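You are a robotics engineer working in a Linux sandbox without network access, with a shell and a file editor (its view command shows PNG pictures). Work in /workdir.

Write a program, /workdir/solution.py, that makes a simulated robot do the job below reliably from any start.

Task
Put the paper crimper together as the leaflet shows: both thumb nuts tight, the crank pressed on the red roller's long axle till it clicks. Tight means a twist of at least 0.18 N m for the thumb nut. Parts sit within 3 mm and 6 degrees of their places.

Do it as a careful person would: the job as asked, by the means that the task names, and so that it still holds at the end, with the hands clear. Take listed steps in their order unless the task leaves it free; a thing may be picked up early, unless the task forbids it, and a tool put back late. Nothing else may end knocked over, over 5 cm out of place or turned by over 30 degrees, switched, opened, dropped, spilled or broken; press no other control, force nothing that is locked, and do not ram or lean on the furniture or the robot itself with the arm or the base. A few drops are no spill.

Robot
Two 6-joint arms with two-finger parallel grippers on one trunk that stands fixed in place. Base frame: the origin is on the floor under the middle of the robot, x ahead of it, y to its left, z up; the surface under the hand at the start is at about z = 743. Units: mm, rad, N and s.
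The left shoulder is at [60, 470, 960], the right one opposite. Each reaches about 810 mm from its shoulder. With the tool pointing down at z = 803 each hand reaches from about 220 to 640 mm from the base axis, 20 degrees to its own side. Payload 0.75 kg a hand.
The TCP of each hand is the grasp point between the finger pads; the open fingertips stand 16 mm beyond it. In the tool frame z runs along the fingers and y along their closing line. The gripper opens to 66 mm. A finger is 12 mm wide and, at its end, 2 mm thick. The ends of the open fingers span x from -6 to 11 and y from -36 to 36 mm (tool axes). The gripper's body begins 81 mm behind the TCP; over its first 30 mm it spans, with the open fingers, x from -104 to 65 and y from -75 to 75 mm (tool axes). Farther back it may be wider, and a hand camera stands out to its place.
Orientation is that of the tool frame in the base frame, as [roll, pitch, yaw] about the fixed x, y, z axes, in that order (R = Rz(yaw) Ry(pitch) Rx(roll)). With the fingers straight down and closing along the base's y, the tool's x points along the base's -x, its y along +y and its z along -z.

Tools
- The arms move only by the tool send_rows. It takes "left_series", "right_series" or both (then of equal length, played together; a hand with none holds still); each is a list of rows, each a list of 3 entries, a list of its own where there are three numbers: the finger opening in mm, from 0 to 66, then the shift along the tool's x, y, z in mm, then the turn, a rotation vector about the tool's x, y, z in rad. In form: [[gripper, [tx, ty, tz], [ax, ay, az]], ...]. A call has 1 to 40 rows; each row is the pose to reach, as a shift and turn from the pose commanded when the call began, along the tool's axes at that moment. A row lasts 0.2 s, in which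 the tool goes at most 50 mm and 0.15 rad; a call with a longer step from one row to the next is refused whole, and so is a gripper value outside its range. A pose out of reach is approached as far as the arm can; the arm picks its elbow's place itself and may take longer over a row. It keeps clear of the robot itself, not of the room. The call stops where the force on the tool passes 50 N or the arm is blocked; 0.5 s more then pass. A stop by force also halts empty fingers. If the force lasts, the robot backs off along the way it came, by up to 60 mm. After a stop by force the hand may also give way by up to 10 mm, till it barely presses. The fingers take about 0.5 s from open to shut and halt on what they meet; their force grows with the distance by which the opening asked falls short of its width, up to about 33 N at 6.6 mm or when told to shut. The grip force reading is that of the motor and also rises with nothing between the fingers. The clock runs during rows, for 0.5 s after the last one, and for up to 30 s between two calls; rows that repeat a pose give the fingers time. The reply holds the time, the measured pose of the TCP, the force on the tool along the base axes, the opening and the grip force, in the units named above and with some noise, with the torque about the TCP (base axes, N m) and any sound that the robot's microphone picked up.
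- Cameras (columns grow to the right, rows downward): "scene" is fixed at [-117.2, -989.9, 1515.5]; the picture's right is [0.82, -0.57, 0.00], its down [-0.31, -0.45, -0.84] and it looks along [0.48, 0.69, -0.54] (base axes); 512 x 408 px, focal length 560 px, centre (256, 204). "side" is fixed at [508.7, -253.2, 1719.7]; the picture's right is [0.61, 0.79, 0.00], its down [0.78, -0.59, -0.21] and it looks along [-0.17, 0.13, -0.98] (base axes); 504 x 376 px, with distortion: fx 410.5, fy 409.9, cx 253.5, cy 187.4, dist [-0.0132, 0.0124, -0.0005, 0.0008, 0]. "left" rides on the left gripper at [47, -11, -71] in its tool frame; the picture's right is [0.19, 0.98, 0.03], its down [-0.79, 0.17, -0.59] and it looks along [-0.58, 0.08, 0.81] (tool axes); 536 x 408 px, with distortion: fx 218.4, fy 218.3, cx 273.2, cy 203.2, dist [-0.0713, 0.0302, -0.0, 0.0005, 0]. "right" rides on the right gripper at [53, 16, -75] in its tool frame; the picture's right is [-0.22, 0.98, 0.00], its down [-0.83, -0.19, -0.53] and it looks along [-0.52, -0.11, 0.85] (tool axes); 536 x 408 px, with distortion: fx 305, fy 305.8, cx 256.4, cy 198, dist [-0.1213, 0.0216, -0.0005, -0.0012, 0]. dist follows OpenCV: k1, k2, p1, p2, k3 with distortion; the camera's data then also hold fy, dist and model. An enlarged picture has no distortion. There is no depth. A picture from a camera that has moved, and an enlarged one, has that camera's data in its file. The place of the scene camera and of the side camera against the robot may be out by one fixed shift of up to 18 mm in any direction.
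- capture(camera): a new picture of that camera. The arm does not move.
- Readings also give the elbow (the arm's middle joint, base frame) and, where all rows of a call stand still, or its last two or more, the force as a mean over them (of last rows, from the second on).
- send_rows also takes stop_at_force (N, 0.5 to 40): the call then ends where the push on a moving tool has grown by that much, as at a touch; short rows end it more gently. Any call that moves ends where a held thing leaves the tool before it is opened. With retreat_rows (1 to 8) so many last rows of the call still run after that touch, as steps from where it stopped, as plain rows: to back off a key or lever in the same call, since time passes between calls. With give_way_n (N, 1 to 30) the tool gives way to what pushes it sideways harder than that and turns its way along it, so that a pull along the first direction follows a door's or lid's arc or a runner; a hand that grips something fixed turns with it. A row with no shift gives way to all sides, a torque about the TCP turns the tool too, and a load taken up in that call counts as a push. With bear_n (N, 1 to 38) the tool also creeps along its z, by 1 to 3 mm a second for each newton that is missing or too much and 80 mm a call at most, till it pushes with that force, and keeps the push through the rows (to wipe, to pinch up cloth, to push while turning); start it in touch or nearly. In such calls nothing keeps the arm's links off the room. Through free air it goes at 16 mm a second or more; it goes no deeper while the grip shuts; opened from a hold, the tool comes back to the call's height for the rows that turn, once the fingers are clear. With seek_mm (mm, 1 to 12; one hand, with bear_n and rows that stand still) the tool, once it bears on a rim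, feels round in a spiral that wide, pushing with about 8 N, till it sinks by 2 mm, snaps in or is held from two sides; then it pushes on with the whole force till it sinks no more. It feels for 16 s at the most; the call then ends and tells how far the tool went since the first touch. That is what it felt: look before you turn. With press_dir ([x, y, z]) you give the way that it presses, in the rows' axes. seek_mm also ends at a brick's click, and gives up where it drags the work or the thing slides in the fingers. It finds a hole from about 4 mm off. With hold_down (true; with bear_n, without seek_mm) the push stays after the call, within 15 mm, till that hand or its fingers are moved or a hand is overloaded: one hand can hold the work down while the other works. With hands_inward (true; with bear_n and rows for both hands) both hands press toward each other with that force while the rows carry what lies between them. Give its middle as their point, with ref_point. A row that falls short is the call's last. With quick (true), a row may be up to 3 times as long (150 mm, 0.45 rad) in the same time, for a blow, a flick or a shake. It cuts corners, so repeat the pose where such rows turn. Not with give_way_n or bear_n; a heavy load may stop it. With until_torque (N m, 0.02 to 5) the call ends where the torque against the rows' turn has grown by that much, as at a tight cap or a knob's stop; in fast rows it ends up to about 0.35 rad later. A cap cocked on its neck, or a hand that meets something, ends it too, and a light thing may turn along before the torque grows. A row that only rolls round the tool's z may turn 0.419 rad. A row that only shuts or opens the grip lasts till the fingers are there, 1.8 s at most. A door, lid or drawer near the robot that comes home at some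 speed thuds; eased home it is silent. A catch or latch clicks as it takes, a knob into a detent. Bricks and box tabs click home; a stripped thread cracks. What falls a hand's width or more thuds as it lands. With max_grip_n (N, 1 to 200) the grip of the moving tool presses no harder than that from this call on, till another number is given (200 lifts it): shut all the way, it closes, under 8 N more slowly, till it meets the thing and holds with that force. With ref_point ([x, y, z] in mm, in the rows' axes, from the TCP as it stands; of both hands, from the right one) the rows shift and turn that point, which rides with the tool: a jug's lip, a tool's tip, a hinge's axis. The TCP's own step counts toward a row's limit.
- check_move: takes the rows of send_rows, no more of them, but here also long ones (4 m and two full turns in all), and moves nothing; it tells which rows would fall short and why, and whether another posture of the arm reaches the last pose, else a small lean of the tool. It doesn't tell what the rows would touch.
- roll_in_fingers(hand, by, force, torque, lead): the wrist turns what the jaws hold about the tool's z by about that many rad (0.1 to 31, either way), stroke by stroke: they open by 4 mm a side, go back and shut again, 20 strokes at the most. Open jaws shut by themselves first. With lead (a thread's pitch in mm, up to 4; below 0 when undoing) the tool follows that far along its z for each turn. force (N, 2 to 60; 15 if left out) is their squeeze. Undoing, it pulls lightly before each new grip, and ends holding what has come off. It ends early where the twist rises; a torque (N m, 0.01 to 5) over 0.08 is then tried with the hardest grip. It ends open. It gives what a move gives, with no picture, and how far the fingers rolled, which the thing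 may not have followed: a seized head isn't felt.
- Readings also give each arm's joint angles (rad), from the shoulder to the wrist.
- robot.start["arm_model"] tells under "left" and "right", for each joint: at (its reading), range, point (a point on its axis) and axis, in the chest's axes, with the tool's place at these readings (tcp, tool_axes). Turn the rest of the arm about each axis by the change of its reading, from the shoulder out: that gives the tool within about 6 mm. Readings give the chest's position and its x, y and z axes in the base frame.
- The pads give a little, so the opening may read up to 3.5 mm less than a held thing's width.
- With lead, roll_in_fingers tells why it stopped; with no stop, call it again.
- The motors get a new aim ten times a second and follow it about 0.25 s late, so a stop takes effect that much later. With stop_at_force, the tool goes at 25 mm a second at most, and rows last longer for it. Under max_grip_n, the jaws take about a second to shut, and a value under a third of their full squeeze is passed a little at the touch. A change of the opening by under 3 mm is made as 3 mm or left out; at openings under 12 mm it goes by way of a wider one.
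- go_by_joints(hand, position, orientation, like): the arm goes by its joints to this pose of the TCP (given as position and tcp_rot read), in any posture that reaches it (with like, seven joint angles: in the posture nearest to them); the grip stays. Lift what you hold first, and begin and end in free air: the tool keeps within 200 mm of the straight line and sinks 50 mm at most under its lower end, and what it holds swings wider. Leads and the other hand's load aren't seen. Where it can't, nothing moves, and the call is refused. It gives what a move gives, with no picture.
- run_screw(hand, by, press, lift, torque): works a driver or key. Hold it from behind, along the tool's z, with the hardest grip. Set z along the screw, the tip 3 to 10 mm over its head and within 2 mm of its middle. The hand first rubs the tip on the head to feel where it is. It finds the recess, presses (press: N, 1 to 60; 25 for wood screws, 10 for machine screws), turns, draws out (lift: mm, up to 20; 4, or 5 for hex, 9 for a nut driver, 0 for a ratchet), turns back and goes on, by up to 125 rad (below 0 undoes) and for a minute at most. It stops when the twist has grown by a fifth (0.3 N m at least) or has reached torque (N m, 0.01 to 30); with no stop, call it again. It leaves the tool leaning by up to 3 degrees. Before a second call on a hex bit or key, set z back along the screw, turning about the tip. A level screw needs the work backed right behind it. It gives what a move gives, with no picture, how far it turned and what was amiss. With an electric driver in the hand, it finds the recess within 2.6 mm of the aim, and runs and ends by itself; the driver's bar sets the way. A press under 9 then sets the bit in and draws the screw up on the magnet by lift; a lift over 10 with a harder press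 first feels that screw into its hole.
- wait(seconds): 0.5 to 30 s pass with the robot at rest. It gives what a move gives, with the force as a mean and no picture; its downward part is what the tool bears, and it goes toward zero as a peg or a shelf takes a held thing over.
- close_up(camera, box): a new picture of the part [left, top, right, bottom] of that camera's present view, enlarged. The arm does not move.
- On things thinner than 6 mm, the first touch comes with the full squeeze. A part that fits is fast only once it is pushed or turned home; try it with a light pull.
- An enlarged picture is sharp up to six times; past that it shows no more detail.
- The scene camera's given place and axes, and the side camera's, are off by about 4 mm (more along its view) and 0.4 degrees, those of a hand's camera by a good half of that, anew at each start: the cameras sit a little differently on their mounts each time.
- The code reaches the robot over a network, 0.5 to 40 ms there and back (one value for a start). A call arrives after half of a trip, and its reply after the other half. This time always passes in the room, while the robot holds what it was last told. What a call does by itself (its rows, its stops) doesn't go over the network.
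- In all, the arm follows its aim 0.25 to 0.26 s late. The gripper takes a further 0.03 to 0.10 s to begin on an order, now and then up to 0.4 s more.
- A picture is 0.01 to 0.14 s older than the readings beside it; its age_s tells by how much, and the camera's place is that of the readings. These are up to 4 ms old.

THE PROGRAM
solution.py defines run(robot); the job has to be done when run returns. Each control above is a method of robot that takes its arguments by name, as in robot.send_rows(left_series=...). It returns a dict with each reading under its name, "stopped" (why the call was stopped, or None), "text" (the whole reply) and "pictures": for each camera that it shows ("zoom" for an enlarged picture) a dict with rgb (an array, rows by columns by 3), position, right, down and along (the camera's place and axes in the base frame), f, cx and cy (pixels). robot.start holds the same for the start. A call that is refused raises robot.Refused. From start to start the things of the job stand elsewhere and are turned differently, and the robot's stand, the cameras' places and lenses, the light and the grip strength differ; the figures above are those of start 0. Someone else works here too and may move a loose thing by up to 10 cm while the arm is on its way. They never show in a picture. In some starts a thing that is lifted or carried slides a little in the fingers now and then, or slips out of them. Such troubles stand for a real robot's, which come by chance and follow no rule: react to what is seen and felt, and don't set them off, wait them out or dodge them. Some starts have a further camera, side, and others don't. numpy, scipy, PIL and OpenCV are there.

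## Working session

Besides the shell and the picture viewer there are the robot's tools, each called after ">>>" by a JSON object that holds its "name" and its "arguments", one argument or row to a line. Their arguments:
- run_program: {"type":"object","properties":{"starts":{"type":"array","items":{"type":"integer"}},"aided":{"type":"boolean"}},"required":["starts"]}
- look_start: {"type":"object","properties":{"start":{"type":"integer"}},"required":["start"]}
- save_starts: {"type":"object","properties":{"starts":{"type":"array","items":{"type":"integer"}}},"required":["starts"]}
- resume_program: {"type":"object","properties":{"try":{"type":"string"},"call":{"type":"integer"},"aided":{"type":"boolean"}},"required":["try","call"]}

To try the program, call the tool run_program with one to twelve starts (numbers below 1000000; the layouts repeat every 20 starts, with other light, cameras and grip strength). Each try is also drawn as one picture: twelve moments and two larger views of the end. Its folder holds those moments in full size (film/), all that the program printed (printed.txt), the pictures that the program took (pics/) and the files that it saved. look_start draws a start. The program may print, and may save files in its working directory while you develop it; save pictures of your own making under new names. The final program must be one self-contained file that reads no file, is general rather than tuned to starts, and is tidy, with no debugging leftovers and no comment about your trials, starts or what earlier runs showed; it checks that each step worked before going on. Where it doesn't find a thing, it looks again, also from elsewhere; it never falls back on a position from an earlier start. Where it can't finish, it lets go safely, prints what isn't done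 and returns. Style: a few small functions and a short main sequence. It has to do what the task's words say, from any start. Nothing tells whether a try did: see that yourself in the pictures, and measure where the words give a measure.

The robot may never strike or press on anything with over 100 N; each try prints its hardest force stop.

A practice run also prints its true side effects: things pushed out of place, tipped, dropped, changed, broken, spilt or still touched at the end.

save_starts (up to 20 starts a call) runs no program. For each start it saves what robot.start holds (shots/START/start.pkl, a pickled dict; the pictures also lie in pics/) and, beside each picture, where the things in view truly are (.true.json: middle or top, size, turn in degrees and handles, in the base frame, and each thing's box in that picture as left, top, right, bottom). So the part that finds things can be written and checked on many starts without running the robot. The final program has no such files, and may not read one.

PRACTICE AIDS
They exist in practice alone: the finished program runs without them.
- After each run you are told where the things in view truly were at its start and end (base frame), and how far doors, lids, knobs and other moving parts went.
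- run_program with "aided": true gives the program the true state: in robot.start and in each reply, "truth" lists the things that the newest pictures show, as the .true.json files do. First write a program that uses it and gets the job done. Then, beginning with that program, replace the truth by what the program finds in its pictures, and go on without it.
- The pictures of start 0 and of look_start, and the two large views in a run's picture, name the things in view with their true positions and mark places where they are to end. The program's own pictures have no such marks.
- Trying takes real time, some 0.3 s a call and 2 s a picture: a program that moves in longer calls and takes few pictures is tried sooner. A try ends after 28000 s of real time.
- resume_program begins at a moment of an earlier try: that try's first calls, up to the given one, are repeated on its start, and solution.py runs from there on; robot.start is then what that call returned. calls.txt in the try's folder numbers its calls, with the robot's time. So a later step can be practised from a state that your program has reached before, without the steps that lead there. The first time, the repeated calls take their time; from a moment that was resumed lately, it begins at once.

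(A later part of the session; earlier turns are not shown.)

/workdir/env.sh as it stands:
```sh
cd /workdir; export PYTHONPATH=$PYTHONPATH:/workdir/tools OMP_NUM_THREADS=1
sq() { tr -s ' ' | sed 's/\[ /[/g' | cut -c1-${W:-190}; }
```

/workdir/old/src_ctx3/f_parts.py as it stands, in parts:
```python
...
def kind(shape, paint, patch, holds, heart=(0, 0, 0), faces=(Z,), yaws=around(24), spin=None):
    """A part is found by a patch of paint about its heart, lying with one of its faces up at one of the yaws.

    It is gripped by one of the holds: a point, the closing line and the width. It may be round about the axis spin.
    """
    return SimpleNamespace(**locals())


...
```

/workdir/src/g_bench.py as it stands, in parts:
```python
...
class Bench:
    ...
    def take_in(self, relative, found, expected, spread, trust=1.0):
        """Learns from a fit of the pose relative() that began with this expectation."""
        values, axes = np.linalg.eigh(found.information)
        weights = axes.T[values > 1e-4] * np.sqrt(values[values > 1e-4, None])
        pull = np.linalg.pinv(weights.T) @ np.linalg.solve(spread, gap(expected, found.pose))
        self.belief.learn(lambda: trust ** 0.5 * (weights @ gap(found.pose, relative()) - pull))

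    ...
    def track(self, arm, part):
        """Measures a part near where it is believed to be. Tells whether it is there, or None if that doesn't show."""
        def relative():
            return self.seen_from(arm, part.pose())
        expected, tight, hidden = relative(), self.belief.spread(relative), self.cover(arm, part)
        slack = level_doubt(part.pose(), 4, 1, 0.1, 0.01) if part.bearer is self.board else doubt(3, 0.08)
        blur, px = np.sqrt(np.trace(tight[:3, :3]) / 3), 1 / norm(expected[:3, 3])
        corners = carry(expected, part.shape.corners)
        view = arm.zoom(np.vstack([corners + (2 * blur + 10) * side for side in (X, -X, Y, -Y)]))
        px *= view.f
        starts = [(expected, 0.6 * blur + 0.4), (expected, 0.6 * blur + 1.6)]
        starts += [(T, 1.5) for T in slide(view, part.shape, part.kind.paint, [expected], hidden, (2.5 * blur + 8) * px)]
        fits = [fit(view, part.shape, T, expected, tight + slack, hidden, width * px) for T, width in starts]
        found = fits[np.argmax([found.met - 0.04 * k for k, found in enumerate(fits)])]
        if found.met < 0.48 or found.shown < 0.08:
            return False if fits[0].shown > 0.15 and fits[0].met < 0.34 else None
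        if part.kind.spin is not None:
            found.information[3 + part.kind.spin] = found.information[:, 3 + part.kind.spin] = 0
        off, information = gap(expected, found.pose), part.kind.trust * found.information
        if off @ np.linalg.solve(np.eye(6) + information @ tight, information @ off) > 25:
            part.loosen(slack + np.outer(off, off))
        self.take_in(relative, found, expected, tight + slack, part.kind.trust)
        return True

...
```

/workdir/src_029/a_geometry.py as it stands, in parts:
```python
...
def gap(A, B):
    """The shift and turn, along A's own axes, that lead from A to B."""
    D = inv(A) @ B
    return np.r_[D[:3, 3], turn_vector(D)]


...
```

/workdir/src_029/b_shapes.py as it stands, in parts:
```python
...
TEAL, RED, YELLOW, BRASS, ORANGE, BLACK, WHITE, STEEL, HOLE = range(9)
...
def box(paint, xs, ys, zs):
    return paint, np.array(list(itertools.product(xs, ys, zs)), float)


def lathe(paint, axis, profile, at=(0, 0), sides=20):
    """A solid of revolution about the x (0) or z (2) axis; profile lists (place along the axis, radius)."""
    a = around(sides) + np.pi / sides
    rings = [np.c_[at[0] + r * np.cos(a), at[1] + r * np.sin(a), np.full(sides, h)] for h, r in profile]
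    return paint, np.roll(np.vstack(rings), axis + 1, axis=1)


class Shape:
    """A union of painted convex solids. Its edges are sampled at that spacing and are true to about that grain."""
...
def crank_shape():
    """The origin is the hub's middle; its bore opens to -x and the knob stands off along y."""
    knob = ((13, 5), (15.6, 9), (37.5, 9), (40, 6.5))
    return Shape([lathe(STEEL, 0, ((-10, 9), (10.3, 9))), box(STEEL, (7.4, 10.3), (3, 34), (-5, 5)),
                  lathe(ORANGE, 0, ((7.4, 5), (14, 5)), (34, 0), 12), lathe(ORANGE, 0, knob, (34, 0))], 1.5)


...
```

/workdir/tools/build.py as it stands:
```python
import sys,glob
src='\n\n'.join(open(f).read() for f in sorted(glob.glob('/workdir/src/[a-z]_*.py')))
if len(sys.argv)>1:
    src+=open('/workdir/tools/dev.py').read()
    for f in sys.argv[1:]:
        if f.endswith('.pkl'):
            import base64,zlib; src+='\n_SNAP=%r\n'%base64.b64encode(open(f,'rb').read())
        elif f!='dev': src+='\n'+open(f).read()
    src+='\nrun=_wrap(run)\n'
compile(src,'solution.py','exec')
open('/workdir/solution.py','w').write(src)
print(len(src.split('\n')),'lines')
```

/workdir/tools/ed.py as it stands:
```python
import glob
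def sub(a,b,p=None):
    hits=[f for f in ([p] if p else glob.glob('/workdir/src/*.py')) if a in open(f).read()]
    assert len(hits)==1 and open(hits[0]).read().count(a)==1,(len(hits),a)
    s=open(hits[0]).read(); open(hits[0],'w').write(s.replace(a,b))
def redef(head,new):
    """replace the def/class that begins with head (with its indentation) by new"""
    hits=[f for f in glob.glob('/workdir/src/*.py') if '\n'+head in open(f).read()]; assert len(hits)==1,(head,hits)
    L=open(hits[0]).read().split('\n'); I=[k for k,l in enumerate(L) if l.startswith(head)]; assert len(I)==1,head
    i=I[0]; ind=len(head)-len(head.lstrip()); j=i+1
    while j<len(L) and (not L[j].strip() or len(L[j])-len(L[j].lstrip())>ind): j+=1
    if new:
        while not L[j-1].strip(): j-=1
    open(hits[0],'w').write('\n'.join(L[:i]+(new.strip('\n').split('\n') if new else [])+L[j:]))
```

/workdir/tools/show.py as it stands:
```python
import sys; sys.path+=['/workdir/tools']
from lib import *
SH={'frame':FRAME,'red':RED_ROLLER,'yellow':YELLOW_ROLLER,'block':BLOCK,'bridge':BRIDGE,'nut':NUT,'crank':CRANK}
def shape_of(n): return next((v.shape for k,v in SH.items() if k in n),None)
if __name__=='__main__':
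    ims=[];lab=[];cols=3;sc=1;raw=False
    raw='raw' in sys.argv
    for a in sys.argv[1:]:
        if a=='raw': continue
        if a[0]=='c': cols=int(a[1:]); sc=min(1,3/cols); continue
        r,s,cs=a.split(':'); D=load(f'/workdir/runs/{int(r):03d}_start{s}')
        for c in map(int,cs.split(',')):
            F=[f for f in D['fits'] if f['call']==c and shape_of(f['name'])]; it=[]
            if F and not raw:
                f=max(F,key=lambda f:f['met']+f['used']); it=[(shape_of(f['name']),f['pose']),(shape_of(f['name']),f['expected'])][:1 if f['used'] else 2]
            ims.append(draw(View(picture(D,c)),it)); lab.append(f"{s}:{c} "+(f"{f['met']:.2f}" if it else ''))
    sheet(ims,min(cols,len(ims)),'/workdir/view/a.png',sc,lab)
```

>>> {"name": "resume_program", "arguments": {
  "try": "029_start180",
  "call": 667
}}

```text
start 180: the program ran to its end; ended at 1207 s after 96 calls; force stops 0; side effects: none; picture: runs/030_start180/film.png
truly, at the start (base frame, mm): crimper frame middle [386.0, -377.0, 817.0], turned 109.0 degrees; red fluted roller middle [386.0, 82.0, 767.0], turned 1.0 degrees; yellow fluted roller middle [473.0, 81.0, 766.0], turned 46.0 degrees; bearing block middle [556.0, -370.0, 764.0], turned -26.0 degrees; bearing block middle [438.0, -292.0, 764.0], turned -23.0 degrees; top bridge middle [503.0, -364.0, 764.0], turned 80.0 degrees; thumb nut middle [517.0, -86.0, 759.0], turned -68.0 degrees; thumb nut middle [536.0, -208.0, 759.0], turned 166.0 degrees; hand crank middle [559.0, 76.0, 761.0], turned 37.0 degrees; purple project board middle [446.0, -148.0, 751.0], turned -97.0 degrees; crimper leaflet middle [745.0, -142.0, 876.0], turned -99.0 degrees
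truly, at the end (base frame, mm): crimper frame middle [334.0, -110.0, 817.0], turned 91.0 degrees; red fluted roller middle [334.0, -102.0, 804.0], turned 1.0 degrees; yellow fluted roller middle [334.0, -111.0, 833.0], turned 1.0 degrees; bearing block middle [333.0, -47.0, 848.0], turned -89.0 degrees; bearing block middle [335.0, -174.0, 848.0], turned -89.0 degrees; top bridge middle [334.0, -110.0, 865.0], turned 91.0 degrees; thumb nut middle [347.0, -174.0, 876.0], turned -61.0 degrees; thumb nut middle [322.0, -47.0, 876.0], turned -126.0 degrees; hand crank middle [333.0, -13.0, 787.0], turned -2.0 degrees
```

```bash
. /workdir/env.sh; cd /workdir; W=170 tools/lg 30 180 | grep -v "examine\|rate" | sed 's/ met / /; s/ shown / /' | tail -75
```

```text
[7] PLAN crank left [539.1 76.7 760.6] up [-0. -0. 1.] w 17.3 lean [-11.7 15.6] [-19.5 -0.] place [438. 175.]
[9] saw crank 0.73 1.00 chi 1 off [-0.9 -0.2 0.6 -0.5 0.3 -0.3]
[10] glide [-0.3 0.6 0.3 0.1 -0.1 0.] [-7. 6. 2.]
[11] saw crank 0.70 0.67 chi 2 off [-0.6 -0.4 1. -0.3 -0. -0.2]
[12] glide [-0.1 0.8 -0.5 0.1 0.1 0.] [-7. 6. 2.]
[13] glide [-0.4 -0.3 -0.1 -0.1 0.1 -0.3] [-1. 0. 2.]
[14] glide [1. -0.1 0.4 -0.1 -0.2 0.1] [0. -0. 2.]
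[15] grip 16.4
[16] glide [-0.8 0.5 -2.3 0.1 0.4 0.2] [2. -2. -4.]
[18] saw crank 0.71 0.22 chi 0 off [-0.5 -0.2 0.7 -0.1 -0.5 -0.4]
[19] glide [-0.7 0. 0.7 -0.1 0.2 0.1] [-0. -1. 2.]
[20] glide [0.4 -0.8 0.8 -0.1 -0.2 -0.3] [1. -1. 2.]
[21] glide [0.3 -1.2 1.2 -0.3 -0.1 -0.4] [-5. 3. 4.]
[23] glide [0.6 0.4 0.7 0.2 0.1 -0.1] [4. -3. -4.]
[24] glide [1. -0.2 0.9 0.2 -0.1 -0.] [5. -3. -4.]
[25] glide [0.4 -0.7 1.8 -0.3 -0.3 0.] [5. -4. -4.]
[27] saw crank 0.76 1.00 chi 1 off [-0.1 0.3 0.2 -0.2 0.8 -0.6]
[28] saw crank 0.71 1.00 chi 0 off [0. -0. 0.9 -0.4 1.8 0.]
[30] saw crank 0.67 1.00 chi 1 off [0. -0.2 -1. -0. -0.1 0.6]
[30] PLAN crank left [438.2 173.8 760.6] up [0. 0. 1.] w 17.3 lean [19.5 -0.1] [19.5 -0.] seat [334. -27.]
[32] saw crank 0.58 0.88 chi 2 off [-0.4 -0.2 -0.5 -1. -0.6 -0.1]
[33] glide [-0. -0.5 -0.5 -0.3 0.1 -0.2] [1. -0. 2.]
[34] saw crank 0.57 0.48 chi 1 off [0.1 1.4 3. 0.1 -1.5 -1.3]
[35] glide [0.3 0.3 -0.8 -0.1 0.2 -0.1] [10. -6. -3.]
[36] glide [0.1 1.1 0.4 0.1 0. 0.] [1. -1. 2.]
[37] glide [1.2 -1.9 1.5 -0.4 -0.6 0.3] [-2. 2. 3.]
[38] glide [-0.8 0.2 -0.1 0.2 0.2 -0.2] [-8. 6. 1.]
[39] grip 16.0
[40] glide [-1. 1. -2. 0.2 0.2 0.1] [2. -1. -4.]
[42] saw crank 0.74 0.16 chi 2 off [1.6 0.6 -3.8 -2.4 -1.3 -0.5]
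[43] saw frame 0.72 0.18 chi 1 off [-0.7 0.1 0. 0.2 0.6 -0.1]
[45] saw frame 0.81 0.31 chi 3 off [-0. 0.3 0.2 -0.3 -0. 0.]
[46] glide [-0.5 1. 0.1 0.2 0.1 -0.1] [-5. 6. 1.]
[47] glide [-0.3 -0. 0.2 0. 0. 0.1] [-5. 6. 0.]
[48] saw crank 0.68 0.83 chi 24 off [-2.5 2.6 -1.6 -1.9 2.9 -0.4]
[52] saw frame 0.86 0.28 chi 4 off [-0.7 0.1 -0.5 0.2 0.2 -0.2]
[53] glide [0.6 -0.4 -1.7 -0.5 0.3 -0.] [2. 0. 3.]
[54] glide [1. 0.7 3.1 0.5 -0.3 -0.3] [-2. -5. 15.]
[55] press [-0.1 0.1 -0.3 0.2 -0. 0.] [3. -5. 28.]
[56] saw frame 0.73 0.27 chi 3 off [-0.9 -0.3 -0.1 0.2 0.3 -0.]
[57] saw crank 0.75 0.17 chi 4 off [0.8 0.7 -2.4 -2. -2. -0.9]
[58] glide [-0.5 -0.2 0.3 -0.1 -0.1 -0.1] [-5. 6. 1.]
[59] glide [-0. 0.5 -0.5 -0. 0.1 0.1] [-4. 8. 1.]
[60] glide [-0.4 0.6 -0.4 0.1 0.1 0.1] [-5. 7. 1.]
[61] glide [0.2 0. 0.3 -0.1 0.1 0.1] [-4. 6. 0.]
[62] glide [0.4 0.3 0. -0.1 0.1 0.1] [-5. 7. 0.]
[63] glide [0.3 -0.3 0.1 -0.1 0.1 0.2] [-5. 7. 1.]
[64] glide [0.2 0. 0. -0.1 0.1 0.1] [-6. 8. 2.]
[64] ON [4. -0.1 0. 0.1 0.1 0.1]
[66] glide [-1.3 0. -2. 0.4 0.3 -0.2] [6. -9. -2.]
[67] glide [0.1 0.1 -0.7 0.4 0.1 -0.2] [6. -8. -3.]
[68] glide [0.2 -1. 0.2 0.1 0.1 0.1] [6. -8. -3.]
[69] press [0. 0.1 -0. -0. 0. -0.] [5. -4. 27.]
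[70] grip 0.0
[71] saw frame 0.79 0.18 chi 2 off [0.7 0.2 0. -0.1 0.3 -0.2]
[72] glide [0.4 -0.8 1.2 -0.3 0.2 -0.3] [5. -7. -3.]
[73] glide [0.3 1.7 -0. -0.3 -0.4 0.1] [-4. 5. 2.]
[74] glide [-0.6 1. -1. 0.2 0. 0.] [-4. 6. 0.]
[75] glide [1.3 2. -0.8 0.4 0. 0.2] [-5. 8. 1.]
[76] press [0.1 -0. 0. 0. 0. 0.] [4. -5. 28.]
[78] press [0. 0.1 -0.1 0.1 -0.2 0.1] [5. -8. 32.]
[79] TEXT heard: snap
[79] press [0.8 -0.8 0.9 -0.2 -0.2 0.2] [-0. 16. -3.]
[80] anchor [1.1 0.3 0. 0.1 -0.1 0.] [-1. 1. -1.]
[81] grip 0.0
[82] glide [0.6 -1.5 0.8 -0. -0.3 0.2] [6. -6. -4.]
[83] anchor [-0.1 -0.1 0.4 0.1 -0. 0.] [-1. 0. 3.]
[84] grip 0.0
[85] glide [-0.8 -0.1 -0.4 0.3 -0.3 -0.3] [-0. 0. -4.]
[91] MISSED False crank by right ['0.28/1.00', '0.29/1.00', '0.16/0.93']
[92] saw frame 0.75 0.46 chi 1 off [-0.7 -0. -0.6 -0. 0.1 -0.]
 72 35 27 30 30 29]
[94] saw crank 0.71 1.00 chi 0 off [0.4 -1. 0.6 -0.4 -0. 0.8]
[94] SITS crank True let go at [4. -0.1 -0.1 90.4 -0.1 0.2] seen [-0.1 -0.4 0.3 -0. -0.1 0.4]
[96] cpu 20.85
```

```bash
. /workdir/env.sh; cd /workdir; python tools/show.py 30:180:34,42,48,57 29:180:708,714 c3; cat src/c_vision.py | sed -n 1,125p; cat tools/lib.py
```

```text
# ------------------------------------------------------------------------------------------------------ vision

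# Weights on log red, green and blue that make a paint stand out from the board and the table.
TINTS = {TEAL: (-1, 1, 0), RED: (1, -1, 0), YELLOW: (0, 1, -1), BRASS: (0.2, 0.8, -1), ORANGE: (1, -0.3, -0.7),
         BLACK: (0, 0, -1)}
HUES = {TEAL: 3.1, RED: -0.1, YELLOW: -1.45, BRASS: -1.1, ORANGE: -0.8}


class View:
    """A picture without distortion. Poses of shapes are given in its camera's axes."""

    def __init__(self, picture):
        self.rgb = picture["rgb"].astype(np.float32) + 15
        self.size = np.array(self.rgb.shape[1::-1])
        self.f, self.centre = picture["f"], np.array([picture["cx"], picture["cy"]]) - 0.5
        self.logs = np.log(cv2.GaussianBlur(self.rgb, (0, 0), 0.8))

    @cached_property
    def colour_bins(self):
        r, g, b = np.moveaxis(self.logs, 2, 0)
        bins = ((r - g) * 16 + 24, (b - g) * 16 + 24, (self.logs.max(2) - 2.7) * 7)
        return np.ravel_multi_index([x.astype(int) for x in bins], (48, 48, 21), mode="clip").astype(np.float32)

    def pixels(self, points):
        return self.centre + self.f * points[..., :2] / np.maximum(points[..., 2:], 1e-3)

    def rays(self, pixels):
        return np.concatenate([(pixels - self.centre) / self.f, np.ones(pixels.shape[:-1] + (1,))], -1)

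    def holds(self, pixels):
        return ((pixels > 3) & (pixels < self.size - 4)).all(-1)

    def tint(self, paint):
        return self.logs @ np.float32(TINTS[paint])


def sample(image, pixels, how=cv2.INTER_LINEAR):
    return cv2.remap(image, pixels.astype(np.float32), None, how, borderMode=cv2.BORDER_REPLICATE)


def contour(view, shape, T, hidden, most=360):
    """The shape's edge points in the picture, with their normals and the pixels that a mm makes across them."""
    points, along, out, paints = shape.outline(inv(T)[:3, 3])
    keep = np.flatnonzero(view.holds(view.pixels(carry(T, points))) & ~hidden(carry(T, points)))
    shown = len(keep) / max(len(points), 1)
    keep = keep[np.linspace(0, len(keep) - 1, min(most, len(keep))).astype(int)]
    points, along, out = points[keep], along[keep], out[keep]
    at = view.pixels(carry(T, points))
    tangent = unit(view.pixels(carry(T, points + 0.1 * along)) - at)
    normal = tangent[:, ::-1] * (1, -1)
    gain = 10 * ((view.pixels(carry(T, points + 0.1 * out)) - at) * normal).sum(1)
    return SimpleNamespace(at=at, tangent=tangent, normal=normal * np.sign(gain)[:, None], gain=np.abs(gain), shown=shown,
                           paints=paints[keep], jacobian=np.c_[out, np.cross(points, out)] * np.abs(gain)[:, None])


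def across(edge, offsets):
    return edge.at[:, None] + offsets[:, None] * edge.normal[:, None]


def has_paint(view, edge, paint):
    """Tells whether the picture shows about that paint just inside the contour."""
    logs = sample(view.logs, across(edge, np.array([-5.0])))[edge.paints == paint, 0]
    colour = np.median(logs[:, ::2] - logs[:, 1:2], axis=0) if len(logs) else np.zeros(2)
    return norm(colour) < 0.2 if paint == BLACK else np.cos(heading(colour) - HUES[paint]) > 0.8


def paint_odds(view, shape, T, edge, lines, width):
    """How likely each pixel of the lines shows its edge's paint, by the colours on both sides of the contour."""
    probes = across(edge, np.array([-3 * width - 2, -width - 2, -1.5, 2, width + 3, 3 * width + 4]))
    back = inv(T)
    seen = shape.paint_seen(back[:3, 3], carry(back, view.rays(probes).reshape(-1, 3))).reshape(-1, 6)
    known, asked = (sample(view.colour_bins, p, cv2.INTER_NEAREST).astype(int) for p in (probes, lines))
    odds = np.zeros(asked.shape)
    for paint in np.unique(edge.paints):
        own = edge.paints == paint
        counts = [np.bincount(known[own][side], minlength=48 * 48 * 21) / max(side.sum(), 1)
                  for side in (seen[own] == paint, seen[own] != paint)]
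        blur = (0, 1.5, 1.5, 4) if paint < BLACK else (0, 1, 1, 1)
        inner, outer = ndimage.gaussian_filter(np.reshape(counts, (2, 48, 48, 21)), blur, truncate=3).reshape(2, -1)
        odds[own] = (inner[asked[own]] + 3e-6) / (inner[asked[own]] + outer[asked[own]] + 1e-5)
    return odds, seen[:, 3] != edge.paints


def edge_candidates(view, shape, T, edge, width):
    """Adds to the contour the colour steps that lie across it: their offsets and how well they suit."""
    step = width / 2
    offsets = np.arange(-13, 14) * step
    lines = across(edge, offsets)
    image = cv2.GaussianBlur(view.rgb, (0, 0), max(0.7, 0.35 * width))
    before, on, after = (sample(image, lines + k * width * edge.tangent[:, None]) for k in (-1, 0, 1))
    colours = (before + on + after) / 3
    slope = norm(np.gradient(colours, axis=1), axis=2)
    left, right = np.roll(slope, 1, 1), np.roll(slope, -1, 1)
    peak = (slope >= left) & (slope > right) & (np.abs(offsets) <= 8 * step)
    edge.offsets = offsets + peak * step * 0.5 * (left - right) / np.minimum(left - 2 * slope + right, -1e-6)
    contrast = np.maximum(slope - 0.3 * norm(after - before, axis=2), 0) / colours.mean(2)
    odds, edge.outer = paint_odds(view, shape, T, edge, lines, width)
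    odds = ndimage.uniform_filter1d(odds, 3, axis=1)
    inside, outside = np.roll(odds, 3, 1), np.roll(odds, -3, 1)
    suits = inside * np.where(edge.outer[:, None], 1.03 - outside, 0.25 * outside)
    edge.scores = peak * suits ** 2 * contrast / (contrast + 0.03)


def fit(view, shape, start, expected, spread, hidden, width):
    """Draws the shape from start onto the picture's edges, given the pose expected and its covariance.

    Blur may swell the whole outline a little. Gives the pose, the information that the edges add, the share of the
    outline that shows and how much of that is met.
    """
    T, prior, last = start, inv(spread), False
    while True:
        edge = contour(view, shape, T, hidden)
        if len(edge.at) < 15:
            return SimpleNamespace(pose=T, information=0 * prior, shown=0.0, met=0.0)
        finest = max(1.0, shape.grain * np.median(edge.gain))
        width = max(width, finest)
        edge_candidates(view, shape, T, edge, width)
        J, step, swell, off = edge.jacobian, np.zeros(6), 0, gap(expected, T)
        for reach in (2, 1.5, 1, 1, 1, 1):
            pull = edge.scores * np.exp(-0.5 * ((edge.offsets - (J @ step + swell)[:, None]) / (reach * width)) ** 2)
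            support = pull.sum(1) / (pull.sum(1) + 0.1)
            misses = (pull * edge.offsets).sum(1) / (pull.sum(1) + 1e-9)
            weights = support * min(1, 60 / (support.sum() + 1)) / (width * finest)
            shares = weights / (weights.sum() + finest ** -2)
            weighted = (J - shares @ J).T * weights
import glob
_src=''.join(open(f).read()+'\n\n' for f in sorted(glob.glob('/workdir/src/[a-y]_*.py')))
open('/tmp/_lib_src.py','w').write(_src)
exec(compile(_src,'/tmp/_lib_src.py','exec'))
import pickle,sys,time
from sheet import sheet
np.set_printoptions(precision=2,suppress=True,linewidth=200,legacy='1.25')
def campose(p):
    T=np.eye(4); T[:3,:3]=np.array([p['right'],p['down'],p['along']]).T; return placed(turn(turn_vector(T)),np.array(p['position']))
def draw(view,items,z=1,crop=None):
    im=cv2.resize((view.rgb-15).astype(np.uint8)[...,::-1],None,fx=z,fy=z,interpolation=cv2.INTER_CUBIC).copy()
    for k,(M,T) in enumerate(items):
        for u in view.pixels(carry(T,M.outline(inv(T)[:3,3])[0])):
            if np.abs(u).max()<3000: cv2.circle(im,tuple((((u+.5)*z-.5)*16).astype(int)),int(9*z),[(0,0,255),(0,255,0),(255,255,0)][k%3],-1,cv2.LINE_AA,4)
    if crop:
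        M,T=items[0]; u=view.pixels(carry(T,M.corners))*z; c=(u.min(0)+u.max(0))/2; h=int(min(np.ptp(u,axis=0).max()*1.15,900*z))
        im=cv2.resize(cv2.getRectSubPix(im,(h,h),tuple(c)),(crop,crop),interpolation=cv2.INTER_AREA)
    return im
def shots(word,pat='runs/005_*'):
    for d in sorted(glob.glob(pat)):
        D=pickle.load(open(d+'/log.pkl','rb')); n=int(d.split('start')[1])
        s=[t for t in D['start']['truth'] if 'board' in t['name']][0]['size'][0]/840
        last=D['start']
        for e in D['log']:
            if e['call']=='send_rows': last=e['reply']
            if e['call']=='close_up' and word in e['note']['name']:
                yield dict(n=n,s=s,cam=e['args']['camera'],t=e['note'],pic=e['reply']['pictures']['zoom'],read=last,start=D['start'])
def load(d): 
    D=pickle.load(open(d+'/log.pkl','rb')); D['dir']=d
    files=sorted(f for f in glob.glob(d+'/pics/*.png') if '/000_' not in f); files.sort(key=lambda f:int(f.split('/')[-1].split('_')[0]))
    D['files']=dict(zip([k+1 for k,e in enumerate(D['log']) if e['reply']['pictures']][::-1],files[::-1]))
    return D
def picture(D,call):
    p=dict(list(D['log'][call-1]['reply']['pictures'].values())[0]); p['rgb']=cv2.imread(D['files'][call])[...,::-1]; return p
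```

View /workdir/view/a.png

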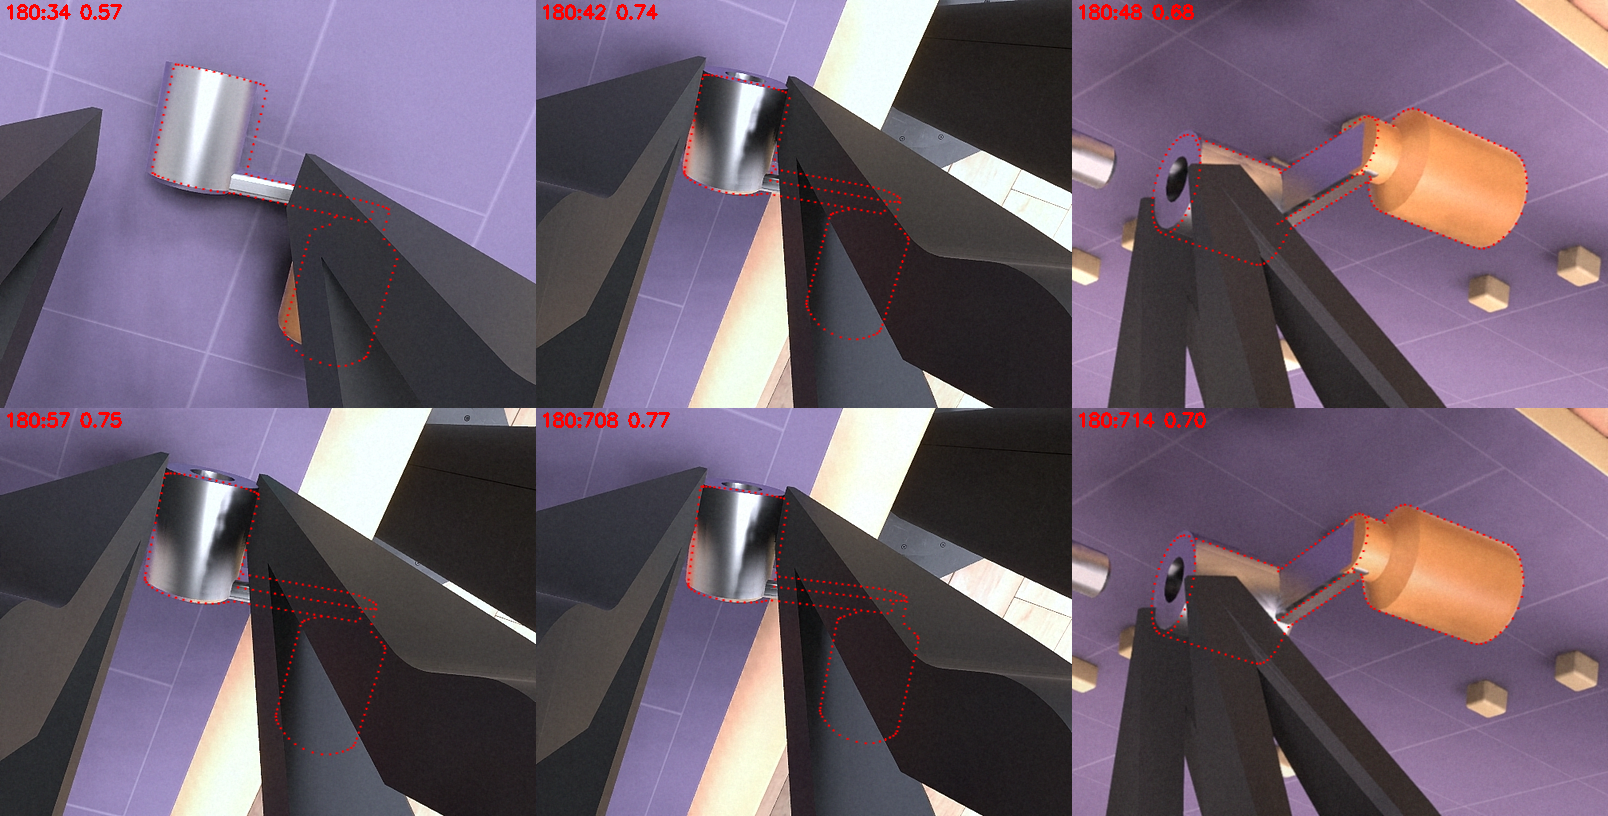

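```bash
. /workdir/env.sh; cd /workdir; python - <<'E'
import sys; sys.path+=['/workdir/tools']
from ed import *
sub('''        off, information = gap(expected, found.pose), part.kind.trust * found.information
''','''        trust = part.kind.trust * min(1, 0.04 + 4 * np.mean(found.edge.paints != STEEL))  # Steel mirrors the board.
        off, information = gap(expected, found.pose), trust * found.information
''')
sub('''self.take_in(relative, found, expected, tight + slack, part.kind.trust)''','''self.take_in(relative, found, expected, tight + slack, trust)''')
sub('''    return Shape([lathe(STEEL, 0, ((-10, 9), (10.3, 9))), box(STEEL, (7.4, 10.3), (3, 34), (-5, 5)),
                  lathe(ORANGE, 0, ((7.4, 5), (14, 5)), (34, 0), 12), lathe(ORANGE, 0, knob, (34, 0))], 1.5)''',
'''    hub = [lathe(STEEL, 0, ((-10, 9), (10.3, 9))), lathe(HOLE, 0, ((-10.1, 4.1), (-9, 4.1)), sides=16)]
    return Shape(hub + [box(STEEL, (7.4, 10.3), (3, 34), (-5, 5)), lathe(ORANGE, 0, ((7.4, 5), (14, 5)), (34, 0), 12),
                        lathe(ORANGE, 0, knob, (34, 0))], 1.5)''')
E
python tools/build.py dev
```

```text
1890 lines
```

>>> {"name": "run_program", "arguments": {
  "starts": [218,210,200,212,213,214,215,217,219,238]
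}}

```text
start 218: the program ran to its end; ended at 1399 s after 923 calls; force stops 0; side effects: none; picture: runs/031_start218/film.png
truly, at the start (base frame, mm): crimper frame middle [464.0, -39.0, 821.0], turned -88.0 degrees; red fluted roller middle [437.0, 198.0, 769.0], turned -6.0 degrees; yellow fluted roller middle [527.0, 190.0, 769.0], turned -62.0 degrees; bearing block middle [610.0, 15.0, 766.0], turned -79.0 degrees; bearing block middle [565.0, -14.0, 766.0], turned 61.0 degrees; top bridge middle [525.0, -298.0, 766.0], turned -83.0 degrees; thumb nut middle [321.0, -115.0, 761.0], turned 122.0 degrees; thumb nut middle [375.0, -24.0, 761.0], turned -30.0 degrees; hand crank middle [623.0, 183.0, 763.0], turned 125.0 degrees; purple project board middle [479.0, -45.0, 753.0], turned -102.0 degrees
truly, at the end (base frame, mm): crimper frame middle [388.0, -223.0, 821.0], turned 122.0 degrees; red fluted roller middle [383.0, -215.0, 808.0], turned 32.0 degrees; yellow fluted roller middle [388.0, -223.0, 837.0], turned -148.0 degrees; bearing block middle [352.0, -167.0, 854.0], turned -58.0 degrees; bearing block middle [423.0, -279.0, 854.0], turned 122.0 degrees; top bridge middle [388.0, -222.0, 871.0], turned 122.0 degrees; thumb nut middle [433.0, -272.0, 882.0], turned -134.0 degrees; thumb nut middle [343.0, -173.0, 882.0], turned 130.0 degrees; hand crank middle [336.0, -135.0, 791.0], turned 32.0 degrees
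Trouble: the first block isn't where it was
Trouble: the right arm stopped: stopped in row 1 (right hand): the held thing left the tool; the commanded pose is now the measured one

start 210: the program ran to its end; ended at 1371 s after 855 calls; force stops 0; side effects: none; picture: runs/031_start210/film.png
truly, at the start (base frame, mm): crimper frame middle [532.0, -105.0, 805.0], turned -34.0 degrees; red fluted roller middle [433.0, 169.0, 755.0], turned -1.0 degrees; yellow fluted roller middle [520.0, 167.0, 755.0], turned -7.0 degrees; bearing block middle [482.0, -375.0, 753.0], turned 144.0 degrees; bearing block middle [370.0, -83.0, 753.0], turned -168.0 degrees; top bridge middle [539.0, -284.0, 749.0], turned 16.0 degrees; thumb nut middle [571.0, -29.0, 747.0], turned -48.0 degrees; thumb nut middle [320.0, -367.0, 747.0], turned 112.0 degrees; hand crank middle [628.0, 154.0, 749.0], turned -134.0 degrees; purple project board middle [490.0, -62.0, 740.0], turned -97.0 degrees
truly, at the end (base frame, mm): crimper frame middle [391.0, -116.0, 805.0], turned 119.0 degrees; red fluted roller middle [386.0, -107.0, 793.0], turned 29.0 degrees; yellow fluted roller middle [391.0, -115.0, 821.0], turned -151.0 degrees; bearing block middle [360.0, -60.0, 837.0], turned 119.0 degrees; bearing block middle [422.0, -171.0, 837.0], turned 119.0 degrees; top bridge middle [391.0, -115.0, 854.0], turned 119.0 degrees; thumb nut middle [432.0, -165.0, 864.0], turned 35.0 degrees; thumb nut middle [350.0, -66.0, 864.0], turned -156.0 degrees; hand crank middle [329.0, -37.0, 796.0], turned -151.0 degrees
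Trouble: the second block isn't where it was

start 200: the program ran to its end; ended at 1275 s after 795 calls; force stops 0; side effects: none; picture: runs/031_start200/film.png
truly, at the start (base frame, mm): crimper frame middle [386.0, -377.0, 817.0], turned 109.0 degrees; red fluted roller middle [386.0, 82.0, 767.0], turned 1.0 degrees; yellow fluted roller middle [473.0, 81.0, 766.0], turned 46.0 degrees; bearing block middle [556.0, -370.0, 764.0], turned -26.0 degrees; bearing block middle [438.0, -292.0, 764.0], turned -23.0 degrees; top bridge middle [503.0, -364.0, 764.0], turned 80.0 degrees; thumb nut middle [517.0, -86.0, 759.0], turned -68.0 degrees; thumb nut middle [536.0, -208.0, 759.0], turned 166.0 degrees; hand crank middle [559.0, 76.0, 761.0], turned 37.0 degrees; purple project board middle [446.0, -148.0, 751.0], turned -97.0 degrees; crimper leaflet middle [745.0, -142.0, 876.0], turned -99.0 degrees
truly, at the end (base frame, mm): crimper frame middle [333.0, -105.0, 817.0], turned 91.0 degrees; red fluted roller middle [333.0, -96.0, 804.0], turned 1.0 degrees; yellow fluted roller middle [333.0, -106.0, 833.0], turned -179.0 degrees; bearing block middle [331.0, -42.0, 848.0], turned -89.0 degrees; bearing block middle [334.0, -169.0, 848.0], turned -89.0 degrees; top bridge middle [334.0, -106.0, 865.0], turned 91.0 degrees; thumb nut middle [346.0, -169.0, 876.0], turned -83.0 degrees; thumb nut middle [320.0, -42.0, 876.0], turned 162.0 degrees; hand crank middle [331.0, -8.0, 787.0], turned -8.0 degrees

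start 212: the program ran to its end; ended at 1131 s after 686 calls; force stops 0; side effects: none; picture: runs/031_start212/film.png
truly, at the start (base frame, mm): crimper frame middle [320.0, -46.0, 806.0], turned 80.0 degrees; red fluted roller middle [323.0, 237.0, 755.0], turned 79.0 degrees; yellow fluted roller middle [411.0, 250.0, 755.0], turned 2.0 degrees; bearing block middle [459.0, 141.0, 753.0], turned 121.0 degrees; bearing block middle [445.0, -128.0, 753.0], turned 20.0 degrees; top bridge middle [533.0, -217.0, 752.0], turned 76.0 degrees; thumb nut middle [544.0, 64.0, 747.0], turned -54.0 degrees; thumb nut middle [516.0, -76.0, 747.0], turned -56.0 degrees; hand crank middle [518.0, 255.0, 749.0], turned -73.0 degrees; purple project board middle [420.0, 15.0, 740.0], turned -88.0 degrees; crimper leaflet middle [720.0, 137.0, 864.0], turned -84.0 degrees
truly, at the end (base frame, mm): crimper frame middle [307.0, -24.0, 806.0], turned 105.0 degrees; red fluted roller middle [304.0, -15.0, 793.0], turned 15.0 degrees; yellow fluted roller middle [306.0, -24.0, 822.0], turned 15.0 degrees; bearing block middle [290.0, 39.0, 838.0], turned 105.0 degrees; bearing block middle [323.0, -86.0, 838.0], turned -75.0 degrees; top bridge middle [307.0, -23.0, 856.0], turned 105.0 degrees; thumb nut middle [279.0, 36.0, 866.0], turned -67.0 degrees; thumb nut middle [335.0, -83.0, 866.0], turned 27.0 degrees; hand crank middle [266.0, 68.0, 799.0], turned -165.0 degrees

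start 213: the program ran to its end; ended at 1425 s after 893 calls; force stops 0; side effects: none; picture: runs/031_start213/film.png
truly, at the start (base frame, mm): crimper frame middle [468.0, -23.0, 810.0], turned -83.0 degrees; red fluted roller middle [351.0, 267.0, 759.0], turned 14.0 degrees; yellow fluted roller middle [437.0, 287.0, 759.0], turned 7.0 degrees; bearing block middle [445.0, 107.0, 756.0], turned 122.0 degrees; bearing block middle [378.0, -46.0, 756.0], turned 42.0 degrees; top bridge middle [570.0, -178.0, 756.0], turned 105.0 degrees; thumb nut middle [376.0, -284.0, 751.0], turned -101.0 degrees; thumb nut middle [560.0, -46.0, 751.0], turned 4.0 degrees; hand crank middle [524.0, 316.0, 753.0], turned 97.0 degrees; blue cloth middle [651.0, -795.0, 735.0], its own corners [[427.0, -623.0, 735.0], [479.0, -1020.0, 735.0], [876.0, -968.0, 735.0], [824.0, -571.0, 735.0]], 100% lying open; purple project board middle [464.0, 54.0, 743.0], turned -83.0 degrees
truly, at the end (base frame, mm): crimper frame middle [417.0, -178.0, 810.0], turned 117.0 degrees; red fluted roller middle [413.0, -170.0, 797.0], turned -153.0 degrees; yellow fluted roller middle [417.0, -178.0, 826.0], turned -153.0 degrees; bearing block middle [447.0, -235.0, 842.0], turned -63.0 degrees; bearing block middle [387.0, -121.0, 842.0], turned 117.0 degrees; top bridge middle [418.0, -177.0, 859.0], turned -63.0 degrees; thumb nut middle [458.0, -230.0, 870.0], turned 4.0 degrees; thumb nut middle [377.0, -126.0, 870.0], turned 138.0 degrees; hand crank middle [357.0, -97.0, 796.0], turned -153.0 degrees
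Trouble: the right arm stopped: stopped in row 6 (right hand): the held thing left the tool; the commanded pose is now the measured one
Trouble: the red roller isn't where it was

start 214: the program ran to its end; ended at 1116 s after 718 calls; force stops 0; side effects: none; picture: runs/031_start214/film.png
truly, at the start (base frame, mm): crimper frame middle [455.0, 18.0, 820.0], turned 175.0 degrees; red fluted roller middle [370.0, 292.0, 769.0], turned -175.0 degrees; yellow fluted roller middle [284.0, 267.0, 769.0], turned 129.0 degrees; bearing block middle [397.0, 182.0, 766.0], turned 142.0 degrees; bearing block middle [512.0, -239.0, 766.0], turned -111.0 degrees; top bridge middle [549.0, -149.0, 765.0], turned -80.0 degrees; thumb nut middle [318.0, 62.0, 761.0], turned 23.0 degrees; thumb nut middle [422.0, -241.0, 761.0], turned -29.0 degrees; hand crank middle [459.0, 286.0, 763.0], turned -161.0 degrees; purple project board middle [412.0, 58.0, 753.0], turned -80.0 degrees; crimper leaflet middle [733.0, 120.0, 877.0], turned -71.0 degrees
truly, at the end (base frame, mm): crimper frame middle [379.0, -44.0, 820.0], turned 117.0 degrees; red fluted roller middle [375.0, -36.0, 807.0], turned 27.0 degrees; yellow fluted roller middle [379.0, -45.0, 837.0], turned 27.0 degrees; bearing block middle [350.0, 14.0, 853.0], turned -63.0 degrees; bearing block middle [409.0, -103.0, 853.0], turned -63.0 degrees; top bridge middle [380.0, -45.0, 870.0], turned -63.0 degrees; thumb nut middle [339.0, 9.0, 881.0], turned -73.0 degrees; thumb nut middle [419.0, -97.0, 881.0], turned -17.0 degrees; hand crank middle [320.0, 38.0, 812.0], turned -153.0 degrees

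start 215: the program ran to its end; ended at 1280 s after 799 calls; force stops 0; side effects: none; picture: runs/031_start215/film.png
truly, at the start (base frame, mm): crimper frame middle [507.0, -47.0, 808.0], turned -76.0 degrees; red fluted roller middle [304.0, 144.0, 756.0], turned 10.0 degrees; yellow fluted roller middle [393.0, 159.0, 756.0], turned 2.0 degrees; bearing block middle [381.0, 27.0, 754.0], turned 84.0 degrees; bearing block middle [420.0, -93.0, 754.0], turned 159.0 degrees; top bridge middle [531.0, -281.0, 753.0], turned -84.0 degrees; thumb nut middle [445.0, -223.0, 748.0], turned -97.0 degrees; thumb nut middle [392.0, -201.0, 748.0], turned -146.0 degrees; hand crank middle [477.0, 155.0, 750.0], turned -140.0 degrees; purple project board middle [407.0, -79.0, 741.0], turned -87.0 degrees
truly, at the end (base frame, mm): crimper frame middle [303.0, -69.0, 808.0], turned 102.0 degrees; red fluted roller middle [301.0, -60.0, 795.0], turned 12.0 degrees; yellow fluted roller middle [303.0, -69.0, 825.0], turned -168.0 degrees; bearing block middle [289.0, -5.0, 841.0], turned 102.0 degrees; bearing block middle [317.0, -133.0, 841.0], turned 102.0 degrees; top bridge middle [304.0, -68.0, 858.0], turned -78.0 degrees; thumb nut middle [277.0, -7.0, 869.0], turned -37.0 degrees; thumb nut middle [329.0, -130.0, 869.0], turned -54.0 degrees; hand crank middle [282.0, 30.0, 778.0], turned 12.0 degrees
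Trouble: the crank has missed the axle

start 217: the program ran to its end; ended at 1105 s after 725 calls; force stops 0; side effects: none; picture: runs/031_start217/film.png
truly, at the start (base frame, mm): crimper frame middle [430.0, 54.0, 813.0], turned -5.0 degrees; red fluted roller middle [333.0, 228.0, 764.0], turned 11.0 degrees; yellow fluted roller middle [417.0, 244.0, 764.0], turned 4.0 degrees; bearing block middle [497.0, -56.0, 761.0], turned 87.0 degrees; bearing block middle [430.0, -272.0, 761.0], turned 122.0 degrees; top bridge middle [532.0, -213.0, 761.0], turned -87.0 degrees; thumb nut middle [605.0, -228.0, 756.0], turned 73.0 degrees; thumb nut middle [578.0, 10.0, 756.0], turned -100.0 degrees; hand crank middle [527.0, 252.0, 758.0], turned 154.0 degrees; purple project board middle [436.0, 17.0, 749.0], turned -85.0 degrees
truly, at the end (base frame, mm): crimper frame middle [345.0, -2.0, 813.0], turned 117.0 degrees; red fluted roller middle [341.0, 6.0, 801.0], turned 27.0 degrees; yellow fluted roller middle [345.0, -2.0, 829.0], turned 27.0 degrees; bearing block middle [373.0, -58.0, 844.0], turned 117.0 degrees; bearing block middle [317.0, 53.0, 844.0], turned 117.0 degrees; top bridge middle [345.0, -2.0, 861.0], turned -63.0 degrees; thumb nut middle [306.0, 48.0, 872.0], turned 60.0 degrees; thumb nut middle [383.0, -53.0, 872.0], turned -162.0 degrees; hand crank middle [288.0, 77.0, 805.0], turned -153.0 degrees

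start 219: the program ran to its end; ended at 2602 s after 1506 calls; force stops 0; side effects: none; picture: runs/031_start219/film.png
truly, at the start (base frame, mm): crimper frame middle [384.0, 52.0, 803.0], turned 10.0 degrees; red fluted roller middle [401.0, 299.0, 753.0], turned 170.0 degrees; yellow fluted roller middle [488.0, 293.0, 753.0], turned 43.0 degrees; bearing block middle [348.0, -102.0, 750.0], turned -77.0 degrees; bearing block middle [463.0, -12.0, 750.0], turned 42.0 degrees; top bridge middle [489.0, -171.0, 750.0], turned 81.0 degrees; thumb nut middle [537.0, -178.0, 745.0], turned 135.0 degrees; thumb nut middle [568.0, -118.0, 745.0], turned 15.0 degrees; hand crank middle [570.0, 270.0, 747.0], turned 4.0 degrees; purple project board middle [448.0, 65.0, 738.0], turned -100.0 degrees
truly, at the end (base frame, mm): crimper frame middle [407.0, -82.0, 803.0], turned 111.0 degrees; red fluted roller middle [404.0, -74.0, 791.0], turned 21.0 degrees; yellow fluted roller middle [407.0, -83.0, 819.0], turned 21.0 degrees; bearing block middle [430.0, -141.0, 835.0], turned -69.0 degrees; bearing block middle [384.0, -23.0, 835.0], turned 111.0 degrees; top bridge middle [406.0, -82.0, 852.0], turned 111.0 degrees; thumb nut middle [373.0, -27.0, 862.0], turned -91.0 degrees; thumb nut middle [441.0, -137.0, 862.0], turned 67.0 degrees; hand crank middle [386.0, 15.0, 786.0], turned 21.0 degrees
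Trouble: not found: crank
Trouble: not found: crank
Trouble: not found: 
Trouble: the crank has missed the axle

start 238: the program ran to its end; ended at 1598 s after 982 calls; force stops 0; side effects: none; picture: runs/031_start238/film.png
truly, at the start (base frame, mm): crimper frame middle [464.0, -39.0, 821.0], turned -88.0 degrees; red fluted roller middle [437.0, 198.0, 769.0], turned -6.0 degrees; yellow fluted roller middle [527.0, 190.0, 769.0], turned -62.0 degrees; bearing block middle [610.0, 15.0, 766.0], turned -79.0 degrees; bearing block middle [565.0, -14.0, 766.0], turned 61.0 degrees; top bridge middle [525.0, -298.0, 766.0], turned -83.0 degrees; thumb nut middle [321.0, -115.0, 761.0], turned 122.0 degrees; thumb nut middle [375.0, -24.0, 761.0], turned -30.0 degrees; hand crank middle [623.0, 183.0, 763.0], turned 125.0 degrees; purple project board middle [479.0, -45.0, 753.0], turned -102.0 degrees
truly, at the end (base frame, mm): crimper frame middle [390.0, -222.0, 821.0], turned 118.0 degrees; red fluted roller middle [385.0, -214.0, 807.0], turned 28.0 degrees; yellow fluted roller middle [390.0, -223.0, 837.0], turned -152.0 degrees; bearing block middle [421.0, -281.0, 853.0], turned 118.0 degrees; bearing block middle [360.0, -164.0, 853.0], turned -62.0 degrees; top bridge middle [390.0, -222.0, 871.0], turned -62.0 degrees; thumb nut middle [349.0, -169.0, 882.0], turned 8.0 degrees; thumb nut middle [431.0, -275.0, 882.0], turned 139.0 degrees; hand crank middle [343.0, -132.0, 790.0], turned 20.0 degrees
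Trouble: the fingers don't get round the second block
```

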